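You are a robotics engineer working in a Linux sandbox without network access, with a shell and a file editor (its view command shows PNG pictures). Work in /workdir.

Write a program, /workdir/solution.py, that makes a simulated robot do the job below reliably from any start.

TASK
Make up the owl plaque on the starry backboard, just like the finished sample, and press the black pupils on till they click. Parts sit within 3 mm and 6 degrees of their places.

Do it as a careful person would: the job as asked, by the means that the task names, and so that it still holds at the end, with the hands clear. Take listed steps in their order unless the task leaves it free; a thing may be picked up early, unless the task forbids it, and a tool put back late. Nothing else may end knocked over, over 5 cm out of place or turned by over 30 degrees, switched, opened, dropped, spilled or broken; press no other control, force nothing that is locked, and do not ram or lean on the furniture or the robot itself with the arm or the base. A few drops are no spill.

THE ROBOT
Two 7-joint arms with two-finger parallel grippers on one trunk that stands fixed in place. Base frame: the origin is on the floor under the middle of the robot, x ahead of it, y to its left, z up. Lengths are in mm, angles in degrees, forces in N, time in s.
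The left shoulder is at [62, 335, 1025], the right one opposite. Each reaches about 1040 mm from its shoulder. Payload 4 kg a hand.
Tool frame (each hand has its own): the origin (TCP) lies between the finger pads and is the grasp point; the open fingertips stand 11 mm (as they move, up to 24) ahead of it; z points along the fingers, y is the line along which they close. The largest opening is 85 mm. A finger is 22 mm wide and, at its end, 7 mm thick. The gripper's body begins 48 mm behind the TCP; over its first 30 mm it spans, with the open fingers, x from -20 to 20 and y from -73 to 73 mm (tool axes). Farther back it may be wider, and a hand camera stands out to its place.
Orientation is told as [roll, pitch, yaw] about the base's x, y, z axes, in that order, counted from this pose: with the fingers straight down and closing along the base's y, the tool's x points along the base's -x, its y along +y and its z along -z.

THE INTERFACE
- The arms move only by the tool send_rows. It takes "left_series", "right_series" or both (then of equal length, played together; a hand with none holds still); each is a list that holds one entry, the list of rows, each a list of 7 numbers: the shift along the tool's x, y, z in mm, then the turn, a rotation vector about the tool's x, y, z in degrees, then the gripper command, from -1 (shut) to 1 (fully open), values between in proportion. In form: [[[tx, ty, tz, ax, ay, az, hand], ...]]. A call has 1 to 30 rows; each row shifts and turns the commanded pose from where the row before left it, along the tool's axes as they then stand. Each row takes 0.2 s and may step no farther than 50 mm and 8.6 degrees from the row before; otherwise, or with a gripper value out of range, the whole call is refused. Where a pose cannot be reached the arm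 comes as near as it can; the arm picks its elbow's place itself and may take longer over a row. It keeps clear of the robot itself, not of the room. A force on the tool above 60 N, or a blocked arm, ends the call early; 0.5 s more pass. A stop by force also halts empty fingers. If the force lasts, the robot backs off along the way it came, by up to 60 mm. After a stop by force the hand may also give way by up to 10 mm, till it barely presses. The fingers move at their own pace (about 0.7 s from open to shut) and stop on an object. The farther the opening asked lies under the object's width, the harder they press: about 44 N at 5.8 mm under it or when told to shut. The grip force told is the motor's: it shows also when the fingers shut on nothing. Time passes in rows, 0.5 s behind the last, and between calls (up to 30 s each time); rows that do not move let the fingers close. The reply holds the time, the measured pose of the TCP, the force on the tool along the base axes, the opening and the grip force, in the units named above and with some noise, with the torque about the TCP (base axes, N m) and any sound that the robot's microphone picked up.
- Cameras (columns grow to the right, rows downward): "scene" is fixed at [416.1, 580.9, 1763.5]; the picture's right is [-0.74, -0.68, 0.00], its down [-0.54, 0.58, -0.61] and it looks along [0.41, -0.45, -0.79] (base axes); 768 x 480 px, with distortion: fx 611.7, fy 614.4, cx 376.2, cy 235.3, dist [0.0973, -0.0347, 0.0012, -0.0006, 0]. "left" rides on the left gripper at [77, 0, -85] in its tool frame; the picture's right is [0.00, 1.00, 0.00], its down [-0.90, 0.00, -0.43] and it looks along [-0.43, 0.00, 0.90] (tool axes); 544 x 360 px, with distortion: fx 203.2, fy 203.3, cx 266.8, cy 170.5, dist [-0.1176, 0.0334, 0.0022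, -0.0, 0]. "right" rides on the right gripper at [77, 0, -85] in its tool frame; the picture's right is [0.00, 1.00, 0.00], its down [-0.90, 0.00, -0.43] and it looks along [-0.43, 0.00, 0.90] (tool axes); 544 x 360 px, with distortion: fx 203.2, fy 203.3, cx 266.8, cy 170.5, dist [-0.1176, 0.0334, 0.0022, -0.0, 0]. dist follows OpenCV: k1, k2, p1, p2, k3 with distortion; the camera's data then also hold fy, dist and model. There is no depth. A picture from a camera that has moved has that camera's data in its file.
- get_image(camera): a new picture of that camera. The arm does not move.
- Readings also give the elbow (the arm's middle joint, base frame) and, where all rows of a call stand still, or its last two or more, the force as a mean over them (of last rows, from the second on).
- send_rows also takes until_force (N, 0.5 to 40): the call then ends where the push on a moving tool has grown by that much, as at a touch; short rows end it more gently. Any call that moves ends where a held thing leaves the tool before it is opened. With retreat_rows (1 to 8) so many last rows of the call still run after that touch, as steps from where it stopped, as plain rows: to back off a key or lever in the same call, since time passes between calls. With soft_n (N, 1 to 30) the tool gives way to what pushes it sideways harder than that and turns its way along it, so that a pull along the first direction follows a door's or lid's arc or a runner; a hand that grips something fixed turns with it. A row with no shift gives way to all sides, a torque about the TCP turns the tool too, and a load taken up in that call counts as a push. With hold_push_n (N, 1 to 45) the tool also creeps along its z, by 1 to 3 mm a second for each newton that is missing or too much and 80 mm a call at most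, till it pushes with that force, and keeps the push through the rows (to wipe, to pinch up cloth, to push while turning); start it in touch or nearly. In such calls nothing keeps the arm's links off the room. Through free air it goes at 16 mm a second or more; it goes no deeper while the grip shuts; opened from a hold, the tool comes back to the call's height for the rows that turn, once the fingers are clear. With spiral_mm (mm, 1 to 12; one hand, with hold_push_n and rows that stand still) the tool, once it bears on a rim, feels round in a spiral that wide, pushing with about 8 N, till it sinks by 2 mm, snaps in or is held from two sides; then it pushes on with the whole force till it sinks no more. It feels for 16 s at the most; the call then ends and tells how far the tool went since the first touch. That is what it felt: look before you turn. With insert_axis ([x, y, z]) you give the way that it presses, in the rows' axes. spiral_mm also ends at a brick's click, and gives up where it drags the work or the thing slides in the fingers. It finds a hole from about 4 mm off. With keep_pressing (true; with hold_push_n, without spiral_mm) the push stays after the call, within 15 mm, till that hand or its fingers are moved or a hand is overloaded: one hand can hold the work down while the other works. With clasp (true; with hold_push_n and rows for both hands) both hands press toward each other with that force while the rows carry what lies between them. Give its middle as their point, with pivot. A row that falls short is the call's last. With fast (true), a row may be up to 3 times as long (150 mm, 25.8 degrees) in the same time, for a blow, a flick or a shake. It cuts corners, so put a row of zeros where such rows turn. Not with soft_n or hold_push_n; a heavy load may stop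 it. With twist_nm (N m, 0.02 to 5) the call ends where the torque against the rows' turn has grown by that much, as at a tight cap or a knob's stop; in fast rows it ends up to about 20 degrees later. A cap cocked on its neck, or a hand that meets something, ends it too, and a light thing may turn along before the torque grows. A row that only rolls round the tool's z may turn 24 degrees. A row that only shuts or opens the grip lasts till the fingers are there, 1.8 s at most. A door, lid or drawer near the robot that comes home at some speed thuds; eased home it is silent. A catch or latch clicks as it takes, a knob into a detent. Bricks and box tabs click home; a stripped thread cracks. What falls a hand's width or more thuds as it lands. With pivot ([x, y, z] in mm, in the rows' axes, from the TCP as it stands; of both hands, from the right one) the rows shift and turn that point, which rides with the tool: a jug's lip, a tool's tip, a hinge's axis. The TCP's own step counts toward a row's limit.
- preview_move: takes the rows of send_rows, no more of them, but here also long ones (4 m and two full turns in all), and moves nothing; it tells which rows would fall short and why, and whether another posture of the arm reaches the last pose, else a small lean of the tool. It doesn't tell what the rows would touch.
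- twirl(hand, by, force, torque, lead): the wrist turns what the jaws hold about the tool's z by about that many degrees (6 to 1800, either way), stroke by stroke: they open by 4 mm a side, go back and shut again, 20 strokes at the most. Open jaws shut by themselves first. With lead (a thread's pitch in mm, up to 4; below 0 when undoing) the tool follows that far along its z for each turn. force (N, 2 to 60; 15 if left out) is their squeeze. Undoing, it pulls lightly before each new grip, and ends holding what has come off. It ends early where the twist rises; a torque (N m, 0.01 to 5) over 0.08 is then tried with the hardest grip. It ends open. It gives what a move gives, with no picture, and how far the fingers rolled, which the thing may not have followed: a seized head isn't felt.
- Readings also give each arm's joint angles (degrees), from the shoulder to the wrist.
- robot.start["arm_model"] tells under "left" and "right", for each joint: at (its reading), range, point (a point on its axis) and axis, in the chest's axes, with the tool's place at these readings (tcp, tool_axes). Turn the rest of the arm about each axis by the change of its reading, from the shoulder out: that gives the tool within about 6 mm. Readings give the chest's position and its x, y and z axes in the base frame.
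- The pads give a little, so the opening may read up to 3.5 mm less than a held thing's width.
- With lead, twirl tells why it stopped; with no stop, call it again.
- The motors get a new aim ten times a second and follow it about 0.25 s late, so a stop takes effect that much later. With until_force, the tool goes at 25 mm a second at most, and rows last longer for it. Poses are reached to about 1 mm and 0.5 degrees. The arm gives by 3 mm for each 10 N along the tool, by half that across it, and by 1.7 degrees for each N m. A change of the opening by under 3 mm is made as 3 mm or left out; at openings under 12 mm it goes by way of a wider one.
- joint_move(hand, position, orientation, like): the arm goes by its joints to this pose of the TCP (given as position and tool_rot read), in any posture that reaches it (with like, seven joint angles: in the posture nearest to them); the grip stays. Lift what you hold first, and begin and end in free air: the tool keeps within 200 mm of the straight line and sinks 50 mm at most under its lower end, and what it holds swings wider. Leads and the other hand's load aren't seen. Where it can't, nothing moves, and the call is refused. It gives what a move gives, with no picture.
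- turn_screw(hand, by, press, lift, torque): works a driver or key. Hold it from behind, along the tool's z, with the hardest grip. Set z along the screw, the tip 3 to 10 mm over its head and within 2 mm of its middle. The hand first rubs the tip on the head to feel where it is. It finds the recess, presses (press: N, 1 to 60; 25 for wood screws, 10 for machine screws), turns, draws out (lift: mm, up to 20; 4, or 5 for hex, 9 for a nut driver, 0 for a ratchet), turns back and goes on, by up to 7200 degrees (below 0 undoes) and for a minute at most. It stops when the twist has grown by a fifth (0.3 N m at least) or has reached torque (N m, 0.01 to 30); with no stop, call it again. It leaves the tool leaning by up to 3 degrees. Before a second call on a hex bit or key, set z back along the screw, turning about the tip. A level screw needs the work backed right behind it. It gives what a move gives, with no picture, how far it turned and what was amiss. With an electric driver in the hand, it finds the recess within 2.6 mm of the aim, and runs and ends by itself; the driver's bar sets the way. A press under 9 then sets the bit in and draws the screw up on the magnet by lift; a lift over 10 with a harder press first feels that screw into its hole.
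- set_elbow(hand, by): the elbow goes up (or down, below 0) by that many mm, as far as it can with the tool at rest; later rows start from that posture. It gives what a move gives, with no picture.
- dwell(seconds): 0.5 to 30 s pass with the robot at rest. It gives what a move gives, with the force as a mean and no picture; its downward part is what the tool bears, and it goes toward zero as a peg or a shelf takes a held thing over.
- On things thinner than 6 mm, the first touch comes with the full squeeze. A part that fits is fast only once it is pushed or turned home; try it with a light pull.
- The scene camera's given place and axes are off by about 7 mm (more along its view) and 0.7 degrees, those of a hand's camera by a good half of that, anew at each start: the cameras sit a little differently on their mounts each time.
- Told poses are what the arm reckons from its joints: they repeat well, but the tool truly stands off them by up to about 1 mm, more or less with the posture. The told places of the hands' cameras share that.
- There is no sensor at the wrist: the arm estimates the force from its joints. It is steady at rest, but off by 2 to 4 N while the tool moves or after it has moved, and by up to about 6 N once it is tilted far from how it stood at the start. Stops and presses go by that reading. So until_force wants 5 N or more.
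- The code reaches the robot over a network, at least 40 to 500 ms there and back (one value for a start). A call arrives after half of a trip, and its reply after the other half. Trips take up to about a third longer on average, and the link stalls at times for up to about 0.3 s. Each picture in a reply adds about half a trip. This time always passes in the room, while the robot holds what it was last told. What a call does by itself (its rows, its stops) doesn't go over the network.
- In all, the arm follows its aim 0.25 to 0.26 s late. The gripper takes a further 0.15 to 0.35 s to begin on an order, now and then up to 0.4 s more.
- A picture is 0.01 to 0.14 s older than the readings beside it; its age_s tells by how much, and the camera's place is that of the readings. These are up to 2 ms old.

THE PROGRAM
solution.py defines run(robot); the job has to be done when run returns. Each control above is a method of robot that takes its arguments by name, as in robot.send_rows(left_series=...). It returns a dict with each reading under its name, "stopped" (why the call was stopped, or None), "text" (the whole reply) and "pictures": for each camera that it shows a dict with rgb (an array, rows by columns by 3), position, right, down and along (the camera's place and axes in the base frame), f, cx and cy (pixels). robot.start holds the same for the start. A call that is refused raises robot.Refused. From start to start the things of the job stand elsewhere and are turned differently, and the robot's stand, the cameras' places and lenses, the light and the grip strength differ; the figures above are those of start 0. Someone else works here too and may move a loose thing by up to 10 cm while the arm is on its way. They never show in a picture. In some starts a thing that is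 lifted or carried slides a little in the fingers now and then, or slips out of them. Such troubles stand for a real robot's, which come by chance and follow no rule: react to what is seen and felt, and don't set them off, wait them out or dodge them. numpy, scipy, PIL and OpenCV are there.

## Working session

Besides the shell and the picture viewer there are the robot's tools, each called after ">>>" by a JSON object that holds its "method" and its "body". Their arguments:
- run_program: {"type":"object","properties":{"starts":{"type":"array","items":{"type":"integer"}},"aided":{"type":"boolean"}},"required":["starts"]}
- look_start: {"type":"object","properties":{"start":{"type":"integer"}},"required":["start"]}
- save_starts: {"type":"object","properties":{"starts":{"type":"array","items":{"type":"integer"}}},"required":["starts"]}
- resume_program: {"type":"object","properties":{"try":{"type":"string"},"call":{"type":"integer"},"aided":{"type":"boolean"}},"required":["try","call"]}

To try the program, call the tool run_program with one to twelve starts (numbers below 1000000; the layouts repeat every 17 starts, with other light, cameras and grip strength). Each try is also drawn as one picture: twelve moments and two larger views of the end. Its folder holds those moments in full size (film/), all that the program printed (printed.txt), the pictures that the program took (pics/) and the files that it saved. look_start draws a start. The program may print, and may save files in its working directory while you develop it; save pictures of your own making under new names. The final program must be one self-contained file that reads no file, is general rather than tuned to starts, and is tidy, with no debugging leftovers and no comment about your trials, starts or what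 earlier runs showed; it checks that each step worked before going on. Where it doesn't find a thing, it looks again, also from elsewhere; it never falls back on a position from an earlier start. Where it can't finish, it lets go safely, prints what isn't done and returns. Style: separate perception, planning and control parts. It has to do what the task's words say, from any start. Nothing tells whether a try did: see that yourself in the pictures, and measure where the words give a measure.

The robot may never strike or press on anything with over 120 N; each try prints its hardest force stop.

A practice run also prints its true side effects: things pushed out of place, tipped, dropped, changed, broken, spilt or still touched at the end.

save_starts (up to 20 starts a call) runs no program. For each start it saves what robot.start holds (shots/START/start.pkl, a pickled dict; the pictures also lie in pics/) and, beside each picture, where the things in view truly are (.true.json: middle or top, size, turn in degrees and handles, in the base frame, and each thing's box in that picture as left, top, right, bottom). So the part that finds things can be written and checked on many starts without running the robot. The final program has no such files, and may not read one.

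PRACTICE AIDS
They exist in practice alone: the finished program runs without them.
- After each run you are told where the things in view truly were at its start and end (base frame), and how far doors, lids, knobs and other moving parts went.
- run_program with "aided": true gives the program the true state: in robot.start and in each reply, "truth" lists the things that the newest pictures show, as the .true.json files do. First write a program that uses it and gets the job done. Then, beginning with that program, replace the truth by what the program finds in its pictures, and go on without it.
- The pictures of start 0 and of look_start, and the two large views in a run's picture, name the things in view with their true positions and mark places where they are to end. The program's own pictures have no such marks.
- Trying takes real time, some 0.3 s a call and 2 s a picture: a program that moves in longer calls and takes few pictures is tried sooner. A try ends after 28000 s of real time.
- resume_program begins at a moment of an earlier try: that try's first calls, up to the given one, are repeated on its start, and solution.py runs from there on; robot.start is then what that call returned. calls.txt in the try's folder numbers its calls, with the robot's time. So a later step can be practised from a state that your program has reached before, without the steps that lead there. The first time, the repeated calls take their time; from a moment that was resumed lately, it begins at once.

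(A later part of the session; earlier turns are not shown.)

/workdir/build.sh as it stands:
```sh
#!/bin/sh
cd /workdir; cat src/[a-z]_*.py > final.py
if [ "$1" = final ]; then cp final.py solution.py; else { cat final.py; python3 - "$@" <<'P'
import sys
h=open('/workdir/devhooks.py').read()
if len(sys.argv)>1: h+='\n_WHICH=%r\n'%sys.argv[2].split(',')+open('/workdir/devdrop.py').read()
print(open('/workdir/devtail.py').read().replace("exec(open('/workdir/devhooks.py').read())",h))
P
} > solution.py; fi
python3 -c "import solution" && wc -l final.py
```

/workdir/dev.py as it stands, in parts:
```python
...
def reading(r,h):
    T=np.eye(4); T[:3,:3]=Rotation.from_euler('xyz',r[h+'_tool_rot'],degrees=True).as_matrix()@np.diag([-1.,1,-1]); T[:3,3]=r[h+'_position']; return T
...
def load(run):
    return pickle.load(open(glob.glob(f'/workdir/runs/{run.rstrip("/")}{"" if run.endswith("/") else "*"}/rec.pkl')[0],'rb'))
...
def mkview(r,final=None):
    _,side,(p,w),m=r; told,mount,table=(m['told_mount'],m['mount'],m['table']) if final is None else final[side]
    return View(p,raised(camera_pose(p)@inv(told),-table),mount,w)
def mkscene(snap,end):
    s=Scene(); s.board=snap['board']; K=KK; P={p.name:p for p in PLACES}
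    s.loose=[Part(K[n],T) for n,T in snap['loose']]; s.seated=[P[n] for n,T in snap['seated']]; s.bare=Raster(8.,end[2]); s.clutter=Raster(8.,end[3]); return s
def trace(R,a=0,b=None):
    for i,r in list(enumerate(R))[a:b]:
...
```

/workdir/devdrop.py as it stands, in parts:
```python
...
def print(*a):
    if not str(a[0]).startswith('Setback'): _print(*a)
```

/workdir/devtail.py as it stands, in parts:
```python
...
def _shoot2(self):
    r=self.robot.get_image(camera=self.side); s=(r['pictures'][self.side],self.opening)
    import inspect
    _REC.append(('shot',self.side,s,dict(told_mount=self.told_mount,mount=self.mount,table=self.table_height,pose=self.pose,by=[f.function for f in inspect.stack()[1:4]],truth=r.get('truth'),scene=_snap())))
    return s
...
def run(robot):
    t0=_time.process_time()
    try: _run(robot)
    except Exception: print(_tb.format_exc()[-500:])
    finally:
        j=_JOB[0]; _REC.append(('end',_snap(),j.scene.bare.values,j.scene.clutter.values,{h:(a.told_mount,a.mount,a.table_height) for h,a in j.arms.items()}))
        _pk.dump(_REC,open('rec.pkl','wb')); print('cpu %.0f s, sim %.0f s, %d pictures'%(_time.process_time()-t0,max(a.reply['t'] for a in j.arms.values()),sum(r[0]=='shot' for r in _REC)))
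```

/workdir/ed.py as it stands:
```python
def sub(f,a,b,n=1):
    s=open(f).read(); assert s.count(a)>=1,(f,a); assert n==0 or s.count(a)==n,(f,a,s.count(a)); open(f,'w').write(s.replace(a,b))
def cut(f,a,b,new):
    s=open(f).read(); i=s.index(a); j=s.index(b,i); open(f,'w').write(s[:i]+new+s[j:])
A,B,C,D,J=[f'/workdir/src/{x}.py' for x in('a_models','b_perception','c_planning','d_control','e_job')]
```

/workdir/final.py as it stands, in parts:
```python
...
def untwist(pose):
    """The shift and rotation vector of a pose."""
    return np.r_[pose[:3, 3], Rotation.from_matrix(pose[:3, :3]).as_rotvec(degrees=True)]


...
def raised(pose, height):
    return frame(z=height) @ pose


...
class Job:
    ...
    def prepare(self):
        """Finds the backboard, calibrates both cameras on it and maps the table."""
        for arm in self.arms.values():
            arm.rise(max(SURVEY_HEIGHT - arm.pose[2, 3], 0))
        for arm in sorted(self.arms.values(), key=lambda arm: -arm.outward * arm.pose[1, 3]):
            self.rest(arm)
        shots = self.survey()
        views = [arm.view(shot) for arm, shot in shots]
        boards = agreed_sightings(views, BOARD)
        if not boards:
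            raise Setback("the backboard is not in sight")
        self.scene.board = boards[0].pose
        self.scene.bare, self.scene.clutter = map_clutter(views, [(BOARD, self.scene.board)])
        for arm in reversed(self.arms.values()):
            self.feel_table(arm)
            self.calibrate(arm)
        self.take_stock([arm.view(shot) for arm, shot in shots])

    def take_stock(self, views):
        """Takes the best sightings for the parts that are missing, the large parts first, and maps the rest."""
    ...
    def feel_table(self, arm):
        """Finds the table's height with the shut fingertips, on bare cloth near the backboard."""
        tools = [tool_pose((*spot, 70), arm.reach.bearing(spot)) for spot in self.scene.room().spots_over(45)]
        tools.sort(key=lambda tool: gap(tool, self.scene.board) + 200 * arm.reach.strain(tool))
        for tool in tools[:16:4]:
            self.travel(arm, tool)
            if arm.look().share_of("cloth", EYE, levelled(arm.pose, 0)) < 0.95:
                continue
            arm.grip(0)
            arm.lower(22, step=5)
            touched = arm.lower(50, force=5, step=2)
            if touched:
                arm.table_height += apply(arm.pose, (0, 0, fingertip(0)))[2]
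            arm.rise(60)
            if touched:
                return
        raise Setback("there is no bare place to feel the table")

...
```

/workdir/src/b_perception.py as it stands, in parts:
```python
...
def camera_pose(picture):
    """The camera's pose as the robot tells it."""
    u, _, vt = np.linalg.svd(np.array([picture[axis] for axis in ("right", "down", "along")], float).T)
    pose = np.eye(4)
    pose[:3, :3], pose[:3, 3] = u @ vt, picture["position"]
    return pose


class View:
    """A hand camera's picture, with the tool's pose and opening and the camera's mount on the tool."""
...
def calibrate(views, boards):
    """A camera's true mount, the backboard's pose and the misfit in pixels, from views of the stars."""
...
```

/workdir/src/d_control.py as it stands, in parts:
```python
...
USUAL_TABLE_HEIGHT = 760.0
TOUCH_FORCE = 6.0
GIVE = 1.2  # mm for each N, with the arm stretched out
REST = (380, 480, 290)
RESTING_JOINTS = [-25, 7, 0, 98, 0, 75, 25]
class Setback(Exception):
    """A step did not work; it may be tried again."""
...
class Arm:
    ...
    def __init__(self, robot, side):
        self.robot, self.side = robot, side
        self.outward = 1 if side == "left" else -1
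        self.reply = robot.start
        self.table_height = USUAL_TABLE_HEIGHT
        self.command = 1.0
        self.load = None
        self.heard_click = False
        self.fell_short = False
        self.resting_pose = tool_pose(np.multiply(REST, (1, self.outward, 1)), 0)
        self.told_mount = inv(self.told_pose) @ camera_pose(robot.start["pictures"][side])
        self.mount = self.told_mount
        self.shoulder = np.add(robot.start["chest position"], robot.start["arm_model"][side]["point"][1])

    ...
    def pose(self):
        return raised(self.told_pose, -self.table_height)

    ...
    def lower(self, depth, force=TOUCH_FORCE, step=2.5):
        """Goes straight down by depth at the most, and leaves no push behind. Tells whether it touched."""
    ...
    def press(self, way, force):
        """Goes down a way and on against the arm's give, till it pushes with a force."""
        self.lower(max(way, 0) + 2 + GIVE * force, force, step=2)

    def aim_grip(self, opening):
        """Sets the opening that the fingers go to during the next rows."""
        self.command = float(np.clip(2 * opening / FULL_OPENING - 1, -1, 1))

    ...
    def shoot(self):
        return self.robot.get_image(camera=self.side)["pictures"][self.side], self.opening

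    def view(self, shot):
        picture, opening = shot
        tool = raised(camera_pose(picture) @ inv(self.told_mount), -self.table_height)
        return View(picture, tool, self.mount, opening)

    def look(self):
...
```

```bash
cd /workdir; python3 - <<'E' | cut -c1-250
from dev import *
for d in sorted(glob.glob('runs/029_*')):
  R=load(d[5:]+'/'); D={'left':[],'right':[]}; T={}
  for i,r in enumerate(R):
    if r[0]=='shot':
        D[r[1]].append((inv(raised(r[3]['pose'],r[3]['table']))@camera_pose(r[2][0]))[:3,3]); T[r[1]]=r[3]['told_mount'][:3,3]
  print(d[9:],*[(h[0],T[h].round(1).tolist(),np.median(D[h],0).round(2).tolist(),np.std(D[h],0).round(2).tolist()) for h in D])
for s in (0,200,201,202):
    f=glob.glob(f'shots/{s}/start.pkl')
    if f:
        st=pickle.load(open(f[0],'rb'))
        for h in ('left','right'): print(s,h,st[h+'_position'],st[h+'_tool_rot'],st['pictures'][h]['position'],(inv(reading(st,h))@camera_pose(st['pictures'][h]))[:3,3].round(1))
A=pickle.load(open('runs/004_start2/log.pkl','rb'))
for l in A:
    if l[0]!='move': print(l[2].keys(), l[2]['text'][:300]); break
E
```

```text
start310 ('l', [76.2, -0.0, -84.5], [77.3, 0.14, -84.72], [0.4, 0.53, 0.14]) ('r', [77.1, 0.3, -84.0], [76.74, -0.11, -84.0], [0.21, 0.22, 0.18])
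start311 ('l', [77.2, -0.4, -84.8], [76.55, 0.48, -84.7], [0.42, 0.22, 0.16]) ('r', [76.6, -0.2, -84.3], [76.99, -0.01, -84.0], [0.19, 0.17, 0.15])
start312 ('l', [77.7, -0.5, -84.6], [76.33, 0.5, -84.72], [0.47, 0.43, 0.2]) ('r', [76.7, 0.3, -83.8], [77.01, -0.03, -83.9], [0.2, 0.24, 0.18])
start313 ('l', [77.4, 0.4, -84.5], [76.74, -0.52, -84.6], [0.32, 0.29, 0.22]) ('r', [77.0, -0.2, -84.0], [76.74, 0.24, -84.0], [0.23, 0.23, 0.19])
start314 ('l', [77.5, 0.3, -84.8], [76.41, -0.18, -84.7], [0.18, 0.34, 0.18]) ('r', [76.5, -0.1, -84.2], [76.85, 0.07, -84.09], [0.21, 0.22, 0.2])
start315 ('l', [77.2, -0.5, -84.6], [76.56, 0.54, -84.77], [0.45, 0.33, 0.19]) ('r', [76.7, 0.3, -83.7], [76.97, -0.13, -83.91], [0.23, 0.25, 0.18])
start316 ('l', [76.9, -0.7, -84.6], [76.87, 0.41, -84.66], [0.41, 0.32, 0.22]) ('r', [76.7, 0.2, -84.2], [76.94, -0.16, -84.03], [0.24, 0.23, 0.24])
start317 ('l', [76.5, 0.7, -85.0], [77.03, -0.47, -84.7], [0.48, 0.26, 0.16]) ('r', [77.1, -0.3, -83.9], [76.65, 0.15, -83.96], [0.21, 0.25, 0.15])
start318 ('l', [76.9, 0.4, -84.6], [76.7, -0.5, -84.68], [0.4, 0.31, 0.2]) ('r', [77.1, -0.3, -84.0], [76.74, 0.17, -84.17], [0.23, 0.17, 0.15])
start319 ('l', [77.2, -0.7, -84.7], [77.1, 0.58, -84.7], [0.5, 0.31, 0.19]) ('r', [76.7, 0.5, -84.0], [77.01, -0.16, -83.87], [0.2, 0.26, 0.2])
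start320 ('l', [76.2, 0.3, -84.7], [77.45, -0.39, -84.68], [0.38, 0.41, 0.19]) ('r', [77.1, 0.4, -83.9], [76.56, -0.02, -83.9], [0.2, 0.24, 0.14])
start321 ('l', [76.1, -0.3, -84.6], [77.44, 0.08, -84.67], [0.27, 0.44, 0.25]) ('r', [77.4, 0.3, -83.8], [76.52, -0.14, -83.97], [0.24, 0.24, 0.21])
0 left [454.1, 75.5, 1077.0] [0.0, -0.1, -0.1] [ 377.    74.8 1161.6] [ 77.   -0.8 -84.7]
0 right [462.2, -285.9, 1067.7] [0.0, -0.1, 0.1] [ 385.2 -285.9 1151.7] [ 76.9   0.1 -84.1]
200 left [443.1, 123.5, 1104.0] [0.0, -0.1, -0.2] [ 366.8  123.5 1188.5] [ 76.2  -0.3 -84.6]
200 right [499.0, -216.0, 1046.3] [0.0, -0.1, -0.1] [ 422.  -215.8 1130.2] [ 76.9   0.1 -84. ]
201 left [376.2, 21.3, 1056.3] [0.0, 0.0, 0.1] [ 299.3   20.8 1141. ] [ 76.9  -0.4 -84.7]
201 right [421.9, -342.8, 1074.7] [0.0, -0.1, 0.0] [ 345.2 -342.5 1158.5] [ 76.6   0.3 -83.9]
202 left [421.9, 181.9, 1076.9] [0.0, 0.0, 0.0] [ 345.7  181.8 1161.4] [ 76.2  -0.1 -84.5]
202 right [437.9, -141.3, 1061.8] [0.0, -0.1, -0.1] [ 360.6 -141.1 1145.6] [ 77.2   0.1 -83.9]
dict_keys(['stopped', 'text', 'taken', 'pictures']) taken
```

```bash
cd /workdir; python3 - <<'E' | cut -c1-250
from dev import *
for d in sorted(glob.glob('runs/029_*'))[:8]:
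  R=load(d[5:]+'/'); out=[]
  for h in ('left','right'):
    S=[(raised(r[3]['pose'],r[3]['table']),camera_pose(r[2][0])) for r in R if r[0]=='shot' and r[1]==h]
    A=np.vstack([np.c_[P[:3,:3],np.eye(3)] for P,C in S]); y=np.concatenate([C[:3,3]-P[:3,3] for P,C in S])
    A2=np.vstack([A,[0,0,0,0,0,1]]); x=np.linalg.lstsq(A2,np.r_[y,0],rcond=None)[0]; res=(y-A@x).reshape(-1,3)
    rot=np.array([untwist(inv(P)@C@inv(inv(S[0][0])@S[0][1]))[3:] for P,C in S])
    out.append(f'{h[0]} M {x[:3].round(2)} b {x[3:5].round(2)} res {res.std(0).round(2)} max {abs(res).max():.2f} rot {rot.std(0).round(2)}')
  print(d[14:],*out)
E
```

```text
310 l M [ 7.676e+01  2.000e-02 -8.475e+01] b [ 0.74 -0.16] res [0.17 0.17 0.12] max 0.37 rot [0.04 0.04 0.03] r M [ 7.684e+01  1.000e-02 -8.415e+01] b [-0.25  0.06] res [0.14 0.14 0.18] max 0.50 rot [0.04 0.04 0.03]
311 l M [ 7.684e+01 -5.000e-02 -8.466e+01] b [-0.49 -0.49] res [0.15 0.15 0.14] max 0.40 rot [0.03 0.04 0.03] r M [ 7.685e+01  3.000e-02 -8.410e+01] b [0.19 0.14] res [0.15 0.13 0.16] max 0.40 rot [0.04 0.04 0.03]
312 l M [ 7.682e+01 -1.000e-02 -8.470e+01] b [-0.66 -0.38] res [0.16 0.16 0.19] max 0.45 rot [0.03 0.03 0.03] r M [ 7.686e+01  1.000e-02 -8.392e+01] b [0.25 0.11] res [0.14 0.18 0.17] max 0.40 rot [0.03 0.03 0.05]
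313 l M [ 7.701e+01 -2.000e-02 -8.464e+01] b [-0.22  0.58] res [0.16 0.14 0.23] max 0.55 rot [0.04 0.05 0.03] r M [ 7.671e+01  3.000e-02 -8.411e+01] b [ 0.13 -0.24] res [0.15 0.2  0.19] max 0.63 rot [0.06 0.05 0.03]
314 l M [ 7.679e+01 -1.000e-02 -8.466e+01] b [-0.34  0.38] res [0.14 0.18 0.18] max 0.39 rot [0.03 0.04 0.03] r M [ 7.679e+01 -6.000e-02 -8.410e+01] b [ 0.14 -0.16] res [0.17 0.19 0.2 ] max 0.55 rot [0.04 0.03 0.03]
315 l M [ 7.683e+01 -2.000e-02 -8.444e+01] b [-0.49 -0.54] res [0.14 0.17 0.16] max 0.47 rot [0.04 0.04 0.03] r M [ 7.680e+01  2.000e-02 -8.419e+01] b [0.25 0.22] res [0.16 0.16 0.18] max 0.45 rot [0.03 0.04 0.03]
316 l M [ 7.686e+01  8.000e-02 -8.459e+01] b [-0.18 -0.52] res [0.14 0.2  0.22] max 0.76 rot [0.05 0.04 0.03] r M [ 7.680e+01  1.000e-02 -8.421e+01] b [0.12 0.23] res [0.21 0.17 0.25] max 0.60 rot [0.04 0.03 0.03]
317 l M [ 7.682e+01  5.000e-02 -8.469e+01] b [0.41 0.59] res [0.14 0.16 0.15] max 0.35 rot [0.08 0.05 0.03] r M [ 7.686e+01 -5.000e-02 -8.407e+01] b [-0.19 -0.28] res [0.16 0.17 0.15] max 0.42 rot [0.04 0.08 0.03]
```

```bash
cd /workdir; cp -r src src_v6; grep -n "told_mount\|shoot\|def get_image" mock.py devdrop.py | head; python3 - <<'E'
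from ed import *
sub(D,'''        self.told_mount = inv(self.told_pose) @ camera_pose(robot.start["pictures"][side])
        self.mount = self.told_mount
''','''        self.mount = inv(self.told_pose) @ camera_pose(robot.start["pictures"][side])
''')
sub(D,'''["pictures"][self.side], self.opening

    def view(self, shot):
        picture, opening = shot
        tool = raised(camera_pose(picture) @ inv(self.told_mount), -self.table_height)
        return View(picture, tool, self.mount, opening)
''','''["pictures"][self.side], self.told_pose, self.opening

    def view(self, shot):
        picture, told_pose, opening = shot
        return View(picture, raised(told_pose, -self.table_height), self.mount, opening)
''')
sub(D,'''    def aim_grip(self, opening):''','''    def feel(self, depth):
        """Goes down by depth at the most, till a firmer push confirms a touch. Tells whether one did."""
        floor = self.pose[2, 3] - depth
        while self.pose[2, 3] > floor and self.lower(self.pose[2, 3] - floor, step=2):
            height = self.pose[2, 3]
            self.press(0, FIRM_FORCE)
            if self.pose[2, 3] > height - 1.5:
                return True
        return False

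    def aim_grip(self, opening):''')
sub(D,'''TOUCH_FORCE = 6.0
''','''TOUCH_FORCE = 6.0
FIRM_FORCE = 10.0
''')
sub(J,'''            touched = arm.lower(50, force=5, step=2)
''','''            touched = arm.feel(50)
''')
sub(J,'''            self.calibrate(arm)
        self.take_stock(''','''            self.calibrate(arm)
        if np.ptp([arm.table_height for arm in self.arms.values()]) > 3:
            raise Setback("the hands feel the table at different heights")
        self.take_stock(''')
sub('devtail.py',"s=(r['pictures'][self.side],self.opening)\n","s=(r['pictures'][self.side],self.opening)\n")
sub('devtail.py',"told_mount=self.told_mount,","told_mount=None,")
sub('devtail.py',"    return s\nArm.shoot","    return s[0],self.told_pose,s[1]\nArm.shoot")
sub('devtail.py',"(a.told_mount,a.mount,a.table_height)","(None,a.mount,a.table_height)")
sub('dev.py',"    return View(p,raised(camera_pose(p)@inv(told),-table),mount,w)\n","    return View(p,raised(m['pose'],m['table']-table) if told is None else raised(camera_pose(p)@inv(told),-table),mount,w)\n")
E
./build.sh; cat mock.py | head -60
```

```text
mock.py:74:    def get_image(s,camera):
2148 final.py
"""A crude stand-in for the robot, only to exercise the program's logic."""
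import sys,pickle,glob,json,time,os
src=open('/workdir/solution.py').read(); G={'__name__':'sol'}
import types; M=types.ModuleType('sol'); sys.modules['sol']=M; exec(compile(src,'solution.py','exec'),M.__dict__); globals().update({k:v for k,v in M.__dict__.items() if not k.startswith('__')})
COL={'backboard':(45,70,140),'branch':(85,140,65),'body':(165,105,70),'head':(150,95,62),'wing':(45,150,145),'feet':(220,100,35),'beak':(220,100,35),'heart':(225,130,150),'eye disc':(235,232,225),'pupil':(25,25,30)}
class Mock:
    class Refused(Exception): pass
    def __init__(s,start,events=''):
        s.start=st=pickle.load(open(f'/workdir/shots/{start}/start.pkl','rb')); s.t=0; s.rng=np.random.default_rng(start); s.events=events.split(',')
        T={}
        for f in glob.glob(f'/workdir/shots/{start}/pics/*.true.json'):
            d=json.load(open(f)); d=d if isinstance(d,list) else d.get('things',list(d.values())[0])
            for x in d: T[(x['name'],tuple(x['centre']))]=x
        s.parts=[]
        for (n,c),x in T.items():
            if 'sample' in n or 'bag' in n or 'gift' in n: continue
            for k in KINDS+[BOARD]:
                if k.name in n: s.parts.append([k,frame(c[0],c[1],0,x['yaw'])])
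        s.board=[p for p in s.parts if p[0] is BOARD][0]; s.tool={}; s.mount={}; s.open={}; s.held={}; s.carried=0; s.snapped=[]
        for h in('left','right'):
            a=Arm(s,h); s.tool[h]=a.pose; s.mount[h]=a.mount; s.open[h]=85.; s.held[h]=None
        s.reach={h:Arm(s,h).reach for h in s.tool}; s.npick=0
    def reply(s,stopped=None,**k):
        r=dict(stopped=stopped,t=round(s.t,1),text='',**k)
        for h,T in s.tool.items():
            r[h+'_position']=list(T[:3,3]+[0,0,760]); r[h+'_tool_rot']=list(Rotation.from_matrix(T[:3,:3]*[-1,1,-1]).as_euler('xyz',degrees=True)); r[h+'_grip_width']=s.open[h]
            r[h+'_joint angles']=[1]*6+[s.reach[h].winding(T)*(-1 if h=='left' else 1)]; r[h+'_wrist_force']=[0,0,0]
        return r
    def relief(s,skip,pegs=True):
        sc=Scene(); sc.loose=[Part(k if pegs else Kind(k.name,k.colour,k.pieces,body=k.body),p[1]) for p in s.parts for k in [p[0]] if p is not skip]; return sc.relief(0)
    def floor(s,p,T):
        for pl in PLACES:
            if pl.kind is p[0] and gap(s.board[1]@pl.pose,T)<1.2: return pl.pose[2,3],True
        return s.relief(p).at(apply(T,p[0].footprint)).max(),False
    def drop(s,h,tumble=False):
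        p=s.held[h][0]; s.held[h]=None; z,seat=s.floor(p,p[1]); T=levelled(p[1],z)
        if z>0 and not seat:
            from scipy.optimize import linprog
            f=p[0].footprint; hh=s.relief(p).at(apply(T,f)); r=linprog([1,0,0],-np.c_[np.ones(len(f)),f[:,:2]],-hh,bounds=[(0,None),(-.6,.6),(-.6,.6)]).x
            T=levelled(T,r[0])@twist([0,0,0,np.degrees(np.arctan(r[2])),-np.degrees(np.arctan(r[1])),0])
        p[1]=T
        if tumble: print('  MOCK drop',p[0].name,np.round(T[:3,3],1),round(yaw_of(T)),'lean %.0f'%lean_of(T))
    def send_rows(s,until_force=None,**k):
        h='left' if 'left_series' in k else 'right'; rows=k[h+'_series'][0]; heard=None; assert len(rows)<=30
        for r in rows:
            assert norm(r[:3])<=50 and norm(r[3:6])<=8.6,r
            s.t+=.2; T=s.tool[h]@twist(r[:6]); want=(r[6]+1)*42.5
            if s.held[h] and want>s.open[h]: s.drop(h)
            if not s.held[h]:
                was,s.open[h]=s.open[h],want
                if want<1:
                    for p in s.parts:
                        if p[0] is BOARD: continue
                        c=apply(inv(T)@p[1],np.vstack([np.vstack([p[0].footprint,p[0].edges[0]*[1,1,0]])+[0,0,z] for z in(3,6,9)])); c=c[(abs(c[:,0])<11)&(abs(c[:,1])<was/2+1)&(c[:,2]<fingertip(was)+1)&(c[:,2]>-10)]
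                        if len(c)>3:
                            p[1]=T@frame(y=-(c[:,1].max()+c[:,1].min())/2)@inv(T)@p[1]; s.open[h]=np.ptp(c[:,1]); s.held[h]=(p,inv(T)@p[1]); s.npick+=1; s.carried=0; break
            if s.held[h]:
                p,H=s.held[h]; P=T@H; s.carried+=gap(T,s.tool[h]); ev=lambda n:f'{n}{s.npick}' in s.events and not s.events.remove(f'{n}{s.npick}')
                if s.carried>60 and ev('slip') or gap(P,s.board[1])<75 and ev('onboard'):
                    p[1]=P@frame(yaw=25); s.drop(h,True); s.open[h]=0; s.tool[h]=T; return s.reply('the held thing left the tool')
```

>>> {"method": "run_program", "body": {"starts": [310,319,308,29,322,323,324,325,326,327], "aided": true}}

```text
start 310: the program ran to its end; ended at 586 s after 318 calls; force stops 0; side effects: none; picture: runs/030_start310/film.png
truly, at the start (base frame, mm): starry backboard middle [661.0, -5.0, 777.0], turned -92.0 degrees; wooden branch middle [640.0, 308.0, 764.0], turned 67.0 degrees; wooden owl body middle [701.0, 159.0, 764.0], turned -69.0 degrees; wooden owl head middle [717.0, -161.0, 770.0], turned -82.0 degrees; wooden owl wing middle [552.0, 405.0, 764.0], turned 10.0 degrees; wooden owl wing middle [528.0, -226.0, 764.0], turned 1.0 degrees; wooden owl feet middle [586.0, -292.0, 764.0], turned 8.0 degrees; wooden heart middle [602.0, 177.0, 764.0], turned -93.0 degrees; wooden owl beak middle [593.0, -211.0, 764.0], turned 72.0 degrees; wooden eye disc middle [530.0, 131.0, 764.0], turned -147.0 degrees; wooden eye disc middle [608.0, -412.0, 764.0], turned 151.0 degrees; pupil button middle [713.0, 344.0, 766.0], turned 51.0 degrees; pupil button middle [514.0, -75.0, 766.0], turned 88.0 degrees; finished owl sample middle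 [838.0, -435.0, 856.0], turned -98.0 degrees; weighing bowl middle [835.0, -270.0, 783.0], turned -90.0 degrees; bag of carded green buttons middle [842.0, 185.0, 765.0], turned -76.0 degrees
truly, at the end (base frame, mm): starry backboard middle [662.0, -5.0, 777.0], turned -92.0 degrees; wooden branch middle [581.0, -1.0, 773.0], turned -92.0 degrees; wooden owl body middle [633.0, -3.0, 773.0], turned -92.0 degrees; wooden owl head middle [711.0, -7.0, 779.0], turned -92.0 degrees; wooden owl wing middle [637.0, 44.0, 773.0], turned -101.0 degrees; wooden owl wing middle [633.0, -50.0, 773.0], turned -84.0 degrees; wooden owl feet middle [581.0, -2.0, 782.0], turned 87.0 degrees; wooden heart middle [633.0, -3.0, 782.0], turned -92.0 degrees; wooden owl beak middle [685.0, -6.0, 782.0], turned -91.0 degrees; wooden eye disc middle [710.0, 15.0, 782.0], turned -165.0 degrees; wooden eye disc middle [709.0, -28.0, 782.0], turned -159.0 degrees; pupil button middle [710.0, 16.0, 794.0], turned 27.0 degrees; pupil button middle [708.0, -28.0, 794.0], turned 103.0 degrees
Setback: the grip on the pupil is 0 mm wide.
The owl plaque is complete.
cpu 39 s, sim 586 s, 80 pictures

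start 319: the program ran to its end; ended at 694 s after 347 calls; force stops 0; side effects: none; picture: runs/030_start319/film.png
truly, at the start (base frame, mm): starry backboard middle [540.0, 30.0, 777.0], turned 176.0 degrees; wooden branch middle [640.0, 449.0, 764.0], turned -6.0 degrees; wooden owl body middle [576.0, 279.0, 764.0], turned -3.0 degrees; wooden owl head middle [563.0, -189.0, 770.0], turned -82.0 degrees; wooden owl wing middle [699.0, 67.0, 764.0], turned 53.0 degrees; wooden owl wing middle [674.0, -269.0, 764.0], turned -168.0 degrees; wooden owl feet middle [702.0, -98.0, 764.0], turned -57.0 degrees; wooden heart middle [734.0, -14.0, 764.0], turned 94.0 degrees; wooden owl beak middle [474.0, -164.0, 764.0], turned 172.0 degrees; wooden eye disc middle [512.0, 372.0, 764.0], turned 54.0 degrees; wooden eye disc middle [593.0, -300.0, 764.0], turned -169.0 degrees; pupil button middle [540.0, 446.0, 766.0], turned -22.0 degrees; pupil button middle [481.0, -308.0, 766.0], turned -163.0 degrees; bag of carded green buttons middle [792.0, 235.0, 765.0], turned -76.0 degrees; cream gift card middle [785.0, 90.0, 760.0], turned -76.0 degrees; blue gift card middle [805.0, -55.0, 760.0], turned -99.0 degrees
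truly, at the end (base frame, mm): starry backboard middle [549.0, -16.0, 777.0], turned 170.0 degrees; wooden branch middle [564.0, 64.0, 773.0], turned -10.0 degrees; wooden owl body middle [554.0, 13.0, 773.0], turned -10.0 degrees; wooden owl head middle [541.0, -64.0, 779.0], turned 170.0 degrees; wooden owl wing middle [601.0, 3.0, 773.0], turned 161.0 degrees; wooden owl wing middle [508.0, 20.0, 773.0], turned 177.0 degrees; wooden owl feet middle [565.0, 64.0, 782.0], turned -10.0 degrees; wooden heart middle [555.0, 12.0, 782.0], turned 170.0 degrees; wooden owl beak middle [545.0, -39.0, 782.0], turned 170.0 degrees; wooden eye disc middle [563.0, -66.0, 782.0], turned 15.0 degrees; wooden eye disc middle [519.0, -59.0, 782.0], turned -137.0 degrees; pupil button middle [562.0, -66.0, 794.0], turned -70.0 degrees; pupil button middle [519.0, -58.0, 794.0], turned -123.0 degrees
Setback: the head slipped out of the fingers.
The owl plaque is complete.
cpu 46 s, sim 694 s, 90 pictures

start 308: the program ran to its end; ended at 560 s after 308 calls; force stops 0; side effects: none; picture: runs/030_start308/film.png
truly, at the start (base frame, mm): starry backboard middle [516.0, -22.0, 777.0], turned -89.0 degrees; wooden branch middle [579.0, 277.0, 764.0], turned 3.0 degrees; wooden owl body middle [567.0, 198.0, 764.0], turned 87.0 degrees; wooden owl head middle [555.0, -181.0, 770.0], turned 97.0 degrees; wooden owl wing middle [506.0, 108.0, 764.0], turned 95.0 degrees; wooden owl wing middle [465.0, -262.0, 764.0], turned -19.0 degrees; wooden owl feet middle [482.0, -463.0, 764.0], turned -129.0 degrees; wooden heart middle [462.0, 360.0, 764.0], turned 44.0 degrees; wooden owl beak middle [457.0, -164.0, 764.0], turned 155.0 degrees; wooden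 eye disc middle [611.0, 388.0, 764.0], turned -144.0 degrees; wooden eye disc middle [579.0, -385.0, 764.0], turned 159.0 degrees; pupil button middle [476.0, 253.0, 766.0], turned -24.0 degrees; pupil button middle [641.0, -253.0, 766.0], turned -139.0 degrees; bag of carded green buttons middle [742.0, 185.0, 765.0], turned -76.0 degrees; cream gift card middle [735.0, 40.0, 760.0], turned -76.0 degrees; bag of carded blue buttons middle [755.0, 325.0, 765.0], turned -95.0 degrees
truly, at the end (base frame, mm): starry backboard middle [517.0, -23.0, 777.0], turned -89.0 degrees; wooden branch middle [436.0, -25.0, 773.0], turned -89.0 degrees; wooden owl body middle [488.0, -23.0, 773.0], turned 91.0 degrees; wooden owl head middle [566.0, -21.0, 779.0], turned -89.0 degrees; wooden owl wing middle [488.0, 23.0, 773.0], turned -97.0 degrees; wooden owl wing middle [490.0, -70.0, 773.0], turned -81.0 degrees; wooden owl feet middle [436.0, -24.0, 782.0], turned -89.0 degrees; wooden heart middle [487.0, -24.0, 782.0], turned -89.0 degrees; wooden owl beak middle [540.0, -22.0, 782.0], turned -89.0 degrees; wooden eye disc middle [564.0, 0.0, 782.0], turned -128.0 degrees; wooden eye disc middle [563.0, -44.0, 782.0], turned -81.0 degrees; pupil button middle [563.0, 0.0, 794.0], turned -55.0 degrees; pupil button middle [564.0, -44.0, 794.0], turned 124.0 degrees; finished owl sample middle [735.0, -463.0, 856.0], turned -110.0 degrees
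The owl plaque is complete.
cpu 34 s, sim 560 s, 77 pictures

start 29: the program ran to its end; ended at 559 s after 315 calls; force stops 0; side effects: none; picture: runs/030_start29/film.png
truly, at the start (base frame, mm): starry backboard middle [667.0, 135.0, 777.0], turned -91.0 degrees; wooden branch middle [692.0, 438.0, 764.0], turned 175.0 degrees; wooden owl body middle [658.0, 339.0, 764.0], turned 166.0 degrees; wooden owl head middle [685.0, -45.0, 770.0], turned -1.0 degrees; wooden owl wing middle [587.0, 518.0, 764.0], turned -39.0 degrees; wooden owl wing middle [514.0, 77.0, 764.0], turned -8.0 degrees; wooden owl feet middle [553.0, -268.0, 764.0], turned 99.0 degrees; wooden heart middle [583.0, 428.0, 764.0], turned -79.0 degrees; wooden owl beak middle [528.0, -157.0, 764.0], turned 28.0 degrees; wooden eye disc middle [697.0, 509.0, 764.0], turned -178.0 degrees; wooden eye disc middle [541.0, -49.0, 764.0], turned 156.0 degrees; pupil button middle [560.0, 310.0, 766.0], turned 119.0 degrees; pupil button middle [645.0, -177.0, 766.0], turned 86.0 degrees
truly, at the end (base frame, mm): starry backboard middle [669.0, 135.0, 777.0], turned -91.0 degrees; wooden branch middle [588.0, 138.0, 773.0], turned 88.0 degrees; wooden owl body middle [640.0, 136.0, 773.0], turned 89.0 degrees; wooden owl head middle [717.0, 134.0, 779.0], turned -91.0 degrees; wooden owl wing middle [642.0, 184.0, 773.0], turned -99.0 degrees; wooden owl wing middle [640.0, 89.0, 773.0], turned -83.0 degrees; wooden owl feet middle [588.0, 137.0, 782.0], turned 88.0 degrees; wooden heart middle [640.0, 136.0, 782.0], turned -91.0 degrees; wooden owl beak middle [692.0, 134.0, 782.0], turned -90.0 degrees; wooden eye disc middle [715.0, 112.0, 782.0], turned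 105.0 degrees; wooden eye disc middle [717.0, 156.0, 782.0], turned -145.0 degrees; pupil button middle [716.0, 156.0, 794.0], turned 127.0 degrees; pupil button middle [715.0, 112.0, 794.0], turned 109.0 degrees
Setback: the heart slipped out of the fingers.
Setback: the beak slipped out of the fingers.
The owl plaque is complete.
cpu 44 s, sim 559 s, 85 pictures

start 322: the program ran to its end; ended at 602 s after 301 calls; force stops 0; side effects: none; picture: runs/030_start322/film.png
truly, at the start (base frame, mm): starry backboard middle [600.0, 80.0, 777.0], turned -90.0 degrees; wooden branch middle [687.0, 436.0, 764.0], turned -92.0 degrees; wooden owl body middle [647.0, 224.0, 764.0], turned -72.0 degrees; wooden owl head middle [654.0, -104.0, 770.0], turned 109.0 degrees; wooden owl wing middle [644.0, 324.0, 764.0], turned 111.0 degrees; wooden owl wing middle [544.0, -152.0, 764.0], turned -48.0 degrees; wooden owl feet middle [582.0, -253.0, 764.0], turned 163.0 degrees; wooden heart middle [456.0, 310.0, 764.0], turned -35.0 degrees; wooden owl beak middle [526.0, -35.0, 764.0], turned 170.0 degrees; wooden eye disc middle [556.0, 226.0, 764.0], turned 90.0 degrees; wooden eye disc middle [462.0, 130.0, 764.0], turned 18.0 degrees; pupil button middle [526.0, 498.0, 766.0], turned 22.0 degrees; pupil button middle [623.0, -206.0, 766.0], turned 80.0 degrees; finished owl sample middle [776.0, -350.0, 856.0], turned -117.0 degrees; weighing bowl middle [785.0, -170.0, 783.0], turned -90.0 degrees
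truly, at the end (base frame, mm): starry backboard middle [600.0, 80.0, 777.0], turned -90.0 degrees; wooden branch middle [519.0, 79.0, 773.0], turned 90.0 degrees; wooden owl body middle [571.0, 80.0, 773.0], turned -90.0 degrees; wooden owl head middle [649.0, 80.0, 779.0], turned -90.0 degrees; wooden owl wing middle [572.0, 32.0, 773.0], turned -81.0 degrees; wooden owl wing middle [572.0, 127.0, 773.0], turned -98.0 degrees; wooden owl feet middle [519.0, 80.0, 782.0], turned 90.0 degrees; wooden heart middle [572.0, 80.0, 782.0], turned -90.0 degrees; wooden owl beak middle [624.0, 80.0, 782.0], turned -90.0 degrees; wooden eye disc middle [648.0, 102.0, 782.0], turned 127.0 degrees; wooden eye disc middle [647.0, 58.0, 782.0], turned 4.0 degrees; pupil button middle [647.0, 102.0, 794.0], turned -2.0 degrees; pupil button middle [647.0, 58.0, 794.0], turned 143.0 degrees
The owl plaque is complete.
cpu 35 s, sim 602 s, 74 pictures

start 323: the program ran to its end; ended at 665 s after 333 calls; force stops 0; side effects: none; picture: runs/030_start323/film.png
truly, at the start (base frame, mm): starry backboard middle [755.0, -91.0, 777.0], turned -89.0 degrees; wooden branch middle [750.0, 210.0, 764.0], turned 169.0 degrees; wooden owl body middle [795.0, 51.0, 764.0], turned -165.0 degrees; wooden owl head middle [749.0, -255.0, 770.0], turned -164.0 degrees; wooden owl wing middle [705.0, 49.0, 764.0], turned 17.0 degrees; wooden owl wing middle [642.0, -259.0, 764.0], turned 46.0 degrees; wooden owl feet middle [755.0, -364.0, 764.0], turned 110.0 degrees; wooden heart middle [685.0, 133.0, 764.0], turned 151.0 degrees; wooden owl beak middle [623.0, -332.0, 764.0], turned 172.0 degrees; wooden eye disc middle [747.0, 332.0, 764.0], turned -26.0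 degrees; wooden eye disc middle [703.0, -449.0, 764.0], turned 162.0 degrees; pupil button middle [763.0, 270.0, 766.0], turned 98.0 degrees; pupil button middle [632.0, -379.0, 766.0], turned 88.0 degrees
truly, at the end (base frame, mm): starry backboard middle [756.0, -91.0, 777.0], turned -89.0 degrees; wooden branch middle [675.0, -92.0, 773.0], turned 90.0 degrees; wooden owl body middle [727.0, -91.0, 773.0], turned -90.0 degrees; wooden owl head middle [805.0, -90.0, 779.0], turned -90.0 degrees; wooden owl wing middle [728.0, -138.0, 773.0], turned -82.0 degrees; wooden owl wing middle [727.0, -44.0, 773.0], turned -98.0 degrees; wooden owl feet middle [675.0, -91.0, 782.0], turned 91.0 degrees; wooden heart middle [727.0, -92.0, 782.0], turned -90.0 degrees; wooden owl beak middle [779.0, -91.0, 782.0], turned -90.0 degrees; wooden eye disc middle [803.0, -113.0, 782.0], turned -129.0 degrees; wooden eye disc middle [803.0, -68.0, 782.0], turned 128.0 degrees; pupil button middle [803.0, -113.0, 794.0], turned 18.0 degrees; pupil button middle [803.0, -69.0, 794.0], turned 171.0 degrees
Setback: the eye disc slipped out of the fingers.
The owl plaque is complete.
cpu 29 s, sim 665 s, 80 pictures

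start 324: the program ran to its end; ended at 719 s after 327 calls; force stops 0; side effects: none; picture: runs/030_start324/film.png
truly, at the start (base frame, mm): starry backboard middle [692.0, 33.0, 777.0], turned -90.0 degrees; wooden branch middle [745.0, 317.0, 764.0], turned 50.0 degrees; wooden owl body middle [588.0, 372.0, 764.0], turned 35.0 degrees; wooden owl head middle [696.0, -218.0, 770.0], turned -88.0 degrees; wooden owl wing middle [568.0, 183.0, 764.0], turned 1.0 degrees; wooden owl wing middle [639.0, -122.0, 764.0], turned -109.0 degrees; wooden owl feet middle [746.0, -349.0, 764.0], turned -174.0 degrees; wooden heart middle [741.0, 184.0, 764.0], turned -65.0 degrees; wooden owl beak middle [716.0, -102.0, 764.0], turned 48.0 degrees; wooden eye disc middle [611.0, 272.0, 764.0], turned -112.0 degrees; wooden eye disc middle [604.0, -310.0, 764.0], turned -69.0 degrees; pupil button middle [709.0, 439.0, 766.0], turned -52.0 degrees; pupil button middle [838.0, -308.0, 766.0], turned -129.0 degrees
truly, at the end (base frame, mm): starry backboard middle [693.0, 33.0, 777.0], turned -90.0 degrees; wooden branch middle [611.0, 33.0, 773.0], turned -90.0 degrees; wooden owl body middle [664.0, 33.0, 773.0], turned 90.0 degrees; wooden owl head middle [742.0, 34.0, 779.0], turned -90.0 degrees; wooden owl wing middle [664.0, 80.0, 773.0], turned -98.0 degrees; wooden owl wing middle [665.0, -14.0, 773.0], turned -81.0 degrees; wooden owl feet middle [612.0, 33.0, 782.0], turned -90.0 degrees; wooden heart middle [664.0, 33.0, 782.0], turned -89.0 degrees; wooden owl beak middle [716.0, 33.0, 782.0], turned -90.0 degrees; wooden eye disc middle [740.0, 55.0, 782.0], turned -38.0 degrees; wooden eye disc middle [739.0, 11.0, 782.0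], turned -83.0 degrees; pupil button middle [740.0, 55.0, 794.0], turned -82.0 degrees; pupil button middle [740.0, 11.0, 794.0], turned -94.0 degrees
Setback: the wing is not where it was seen.
Setback: the beak cannot be seated with this grip.
The owl plaque is complete.
cpu 39 s, sim 719 s, 90 pictures

start 325: the program ran to its end; ended at 607 s after 313 calls; force stops 0; side effects: none; picture: runs/030_start325/film.png
truly, at the start (base frame, mm): starry backboard middle [516.0, -22.0, 777.0], turned -89.0 degrees; wooden branch middle [579.0, 277.0, 764.0], turned 3.0 degrees; wooden owl body middle [567.0, 199.0, 764.0], turned 87.0 degrees; wooden owl head middle [555.0, -180.0, 770.0], turned 97.0 degrees; wooden owl wing middle [506.0, 108.0, 764.0], turned 95.0 degrees; wooden owl wing middle [465.0, -262.0, 764.0], turned -19.0 degrees; wooden owl feet middle [483.0, -463.0, 764.0], turned -129.0 degrees; wooden heart middle [462.0, 360.0, 764.0], turned 44.0 degrees; wooden owl beak middle [457.0, -164.0, 764.0], turned 155.0 degrees; wooden eye disc middle [611.0, 388.0, 764.0], turned -144.0 degrees; wooden eye disc middle [579.0, -385.0, 764.0], turned 159.0 degrees; pupil button middle [476.0, 253.0, 766.0], turned -24.0 degrees; pupil button middle [641.0, -253.0, 766.0], turned -139.0 degrees; bag of carded green buttons middle [742.0, 185.0, 765.0], turned -76.0 degrees; cream gift card middle [735.0, 40.0, 760.0], turned -76.0 degrees; weighing bowl middle [735.0, -270.0, 783.0], turned -90.0 degrees
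truly, at the end (base frame, mm): starry backboard middle [516.0, -24.0, 777.0], turned -89.0 degrees; wooden branch middle [435.0, -25.0, 773.0], turned -89.0 degrees; wooden owl body middle [488.0, -24.0, 773.0], turned 91.0 degrees; wooden owl head middle [565.0, -23.0, 779.0], turned -89.0 degrees; wooden owl wing middle [488.0, -71.0, 773.0], turned -81.0 degrees; wooden owl wing middle [487.0, 22.0, 773.0], turned -97.0 degrees; wooden owl feet middle [435.0, -26.0, 782.0], turned -90.0 degrees; wooden heart middle [487.0, -25.0, 782.0], turned -89.0 degrees; wooden owl beak middle [539.0, -23.0, 782.0], turned -88.0 degrees; wooden eye disc middle [563.0, -1.0, 782.0], turned -129.0 degrees; wooden eye disc middle [564.0, -45.0, 782.0], turned -175.0 degrees; pupil button middle [563.0, -1.0, 794.0], turned -49.0 degrees; pupil button middle [563.0, -45.0, 794.0], turned 122.0 degrees; finished owl sample middle [735.0, -463.0, 856.0], turned -110.0 degrees
Setback: the fingers met something over the eye disc.
The owl plaque is complete.
cpu 36 s, sim 607 s, 79 pictures

start 326: the program ran to its end; ended at 546 s after 299 calls; force stops 0; side effects: none; picture: runs/030_start326/film.png
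truly, at the start (base frame, mm): starry backboard middle [566.0, -49.0, 777.0], turned 90.0 degrees; wooden branch middle [574.0, 201.0, 764.0], turned 36.0 degrees; wooden owl body middle [569.0, 85.0, 764.0], turned -176.0 degrees; wooden owl head middle [552.0, -236.0, 770.0], turned -18.0 degrees; wooden owl wing middle [444.0, 234.0, 764.0], turned 93.0 degrees; wooden owl wing middle [442.0, -171.0, 764.0], turned 67.0 degrees; wooden owl feet middle [437.0, -239.0, 764.0], turned 5.0 degrees; wooden heart middle [582.0, 348.0, 764.0], turned 142.0 degrees; wooden owl beak middle [465.0, -298.0, 764.0], turned -167.0 degrees; wooden eye disc middle [437.0, 90.0, 764.0], turned 74.0 degrees; wooden eye disc middle [516.0, -364.0, 764.0], turned 37.0 degrees; pupil button middle [648.0, 392.0, 766.0], turned 172.0 degrees; pupil button middle [585.0, -435.0, 766.0], turned -82.0 degrees; finished owl sample middle [724.0, -466.0, 856.0], turned -107.0 degrees; weighing bowl middle [735.0, -270.0, 783.0], turned -90.0 degrees; cream gift card middle [735.0, 40.0, 760.0], turned -76.0 degrees
truly, at the end (base frame, mm): starry backboard middle [567.0, -49.0, 777.0], turned 90.0 degrees; wooden branch middle [648.0, -48.0, 773.0], turned -90.0 degrees; wooden owl body middle [595.0, -49.0, 773.0], turned 90.0 degrees; wooden owl head middle [518.0, -49.0, 779.0], turned 90.0 degrees; wooden owl wing middle [594.0, -1.0, 773.0], turned 99.0 degrees; wooden owl wing middle [595.0, -96.0, 773.0], turned 82.0 degrees; wooden owl feet middle [647.0, -48.0, 782.0], turned 90.0 degrees; wooden heart middle [596.0, -48.0, 782.0], turned 90.0 degrees; wooden owl beak middle [544.0, -49.0, 782.0], turned 90.0 degrees; wooden eye disc middle [520.0, -71.0, 782.0], turned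 51.0 degrees; wooden eye disc middle [520.0, -26.0, 782.0], turned 142.0 degrees; pupil button middle [520.0, -27.0, 794.0], turned 122.0 degrees; pupil button middle [520.0, -71.0, 794.0], turned 0.0 degrees; finished owl sample middle [724.0, -466.0, 856.0], turned -107.0 degrees
Setback: the pupil has slid in the fingers.
The owl plaque is complete.
cpu 38 s, sim 546 s, 79 pictures

start 327: the program ran to its end; ended at 568 s after 290 calls; force stops 0; side effects: none; picture: runs/030_start327/film.png
truly, at the start (base frame, mm): starry backboard middle [661.0, -5.0, 777.0], turned -92.0 degrees; wooden branch middle [640.0, 308.0, 764.0], turned 67.0 degrees; wooden owl body middle [701.0, 159.0, 764.0], turned -69.0 degrees; wooden owl head middle [717.0, -161.0, 770.0], turned -82.0 degrees; wooden owl wing middle [552.0, 405.0, 764.0], turned 10.0 degrees; wooden owl wing middle [528.0, -226.0, 764.0], turned 1.0 degrees; wooden owl feet middle [586.0, -292.0, 764.0], turned 8.0 degrees; wooden heart middle [602.0, 177.0, 764.0], turned -93.0 degrees; wooden owl beak middle [593.0, -211.0, 764.0], turned 72.0 degrees; wooden eye disc middle [530.0, 131.0, 764.0], turned -147.0 degrees; wooden eye disc middle [608.0, -412.0, 764.0], turned 151.0 degrees; pupil button middle [713.0, 344.0, 766.0], turned 51.0 degrees; pupil button middle [514.0, -75.0, 766.0], turned 88.0 degrees
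truly, at the end (base frame, mm): starry backboard middle [662.0, -4.0, 777.0], turned -92.0 degrees; wooden branch middle [581.0, -1.0, 773.0], turned -92.0 degrees; wooden owl body middle [633.0, -3.0, 773.0], turned -92.0 degrees; wooden owl head middle [710.0, -6.0, 779.0], turned -92.0 degrees; wooden owl wing middle [636.0, 43.0, 773.0], turned -100.0 degrees; wooden owl wing middle [632.0, -50.0, 773.0], turned -85.0 degrees; wooden owl feet middle [581.0, -1.0, 782.0], turned 87.0 degrees; wooden heart middle [633.0, -4.0, 782.0], turned -92.0 degrees; wooden owl beak middle [685.0, -5.0, 782.0], turned -91.0 degrees; wooden eye disc middle [710.0, 16.0, 782.0], turned -176.0 degrees; wooden eye disc middle [709.0, -28.0, 782.0], turned 65.0 degrees; pupil button middle [710.0, 16.0, 794.0], turned 9.0 degrees; pupil button middle [708.0, -28.0, 794.0], turned 26.0 degrees
The owl plaque is complete.
cpu 31 s, sim 568 s, 73 pictures
```

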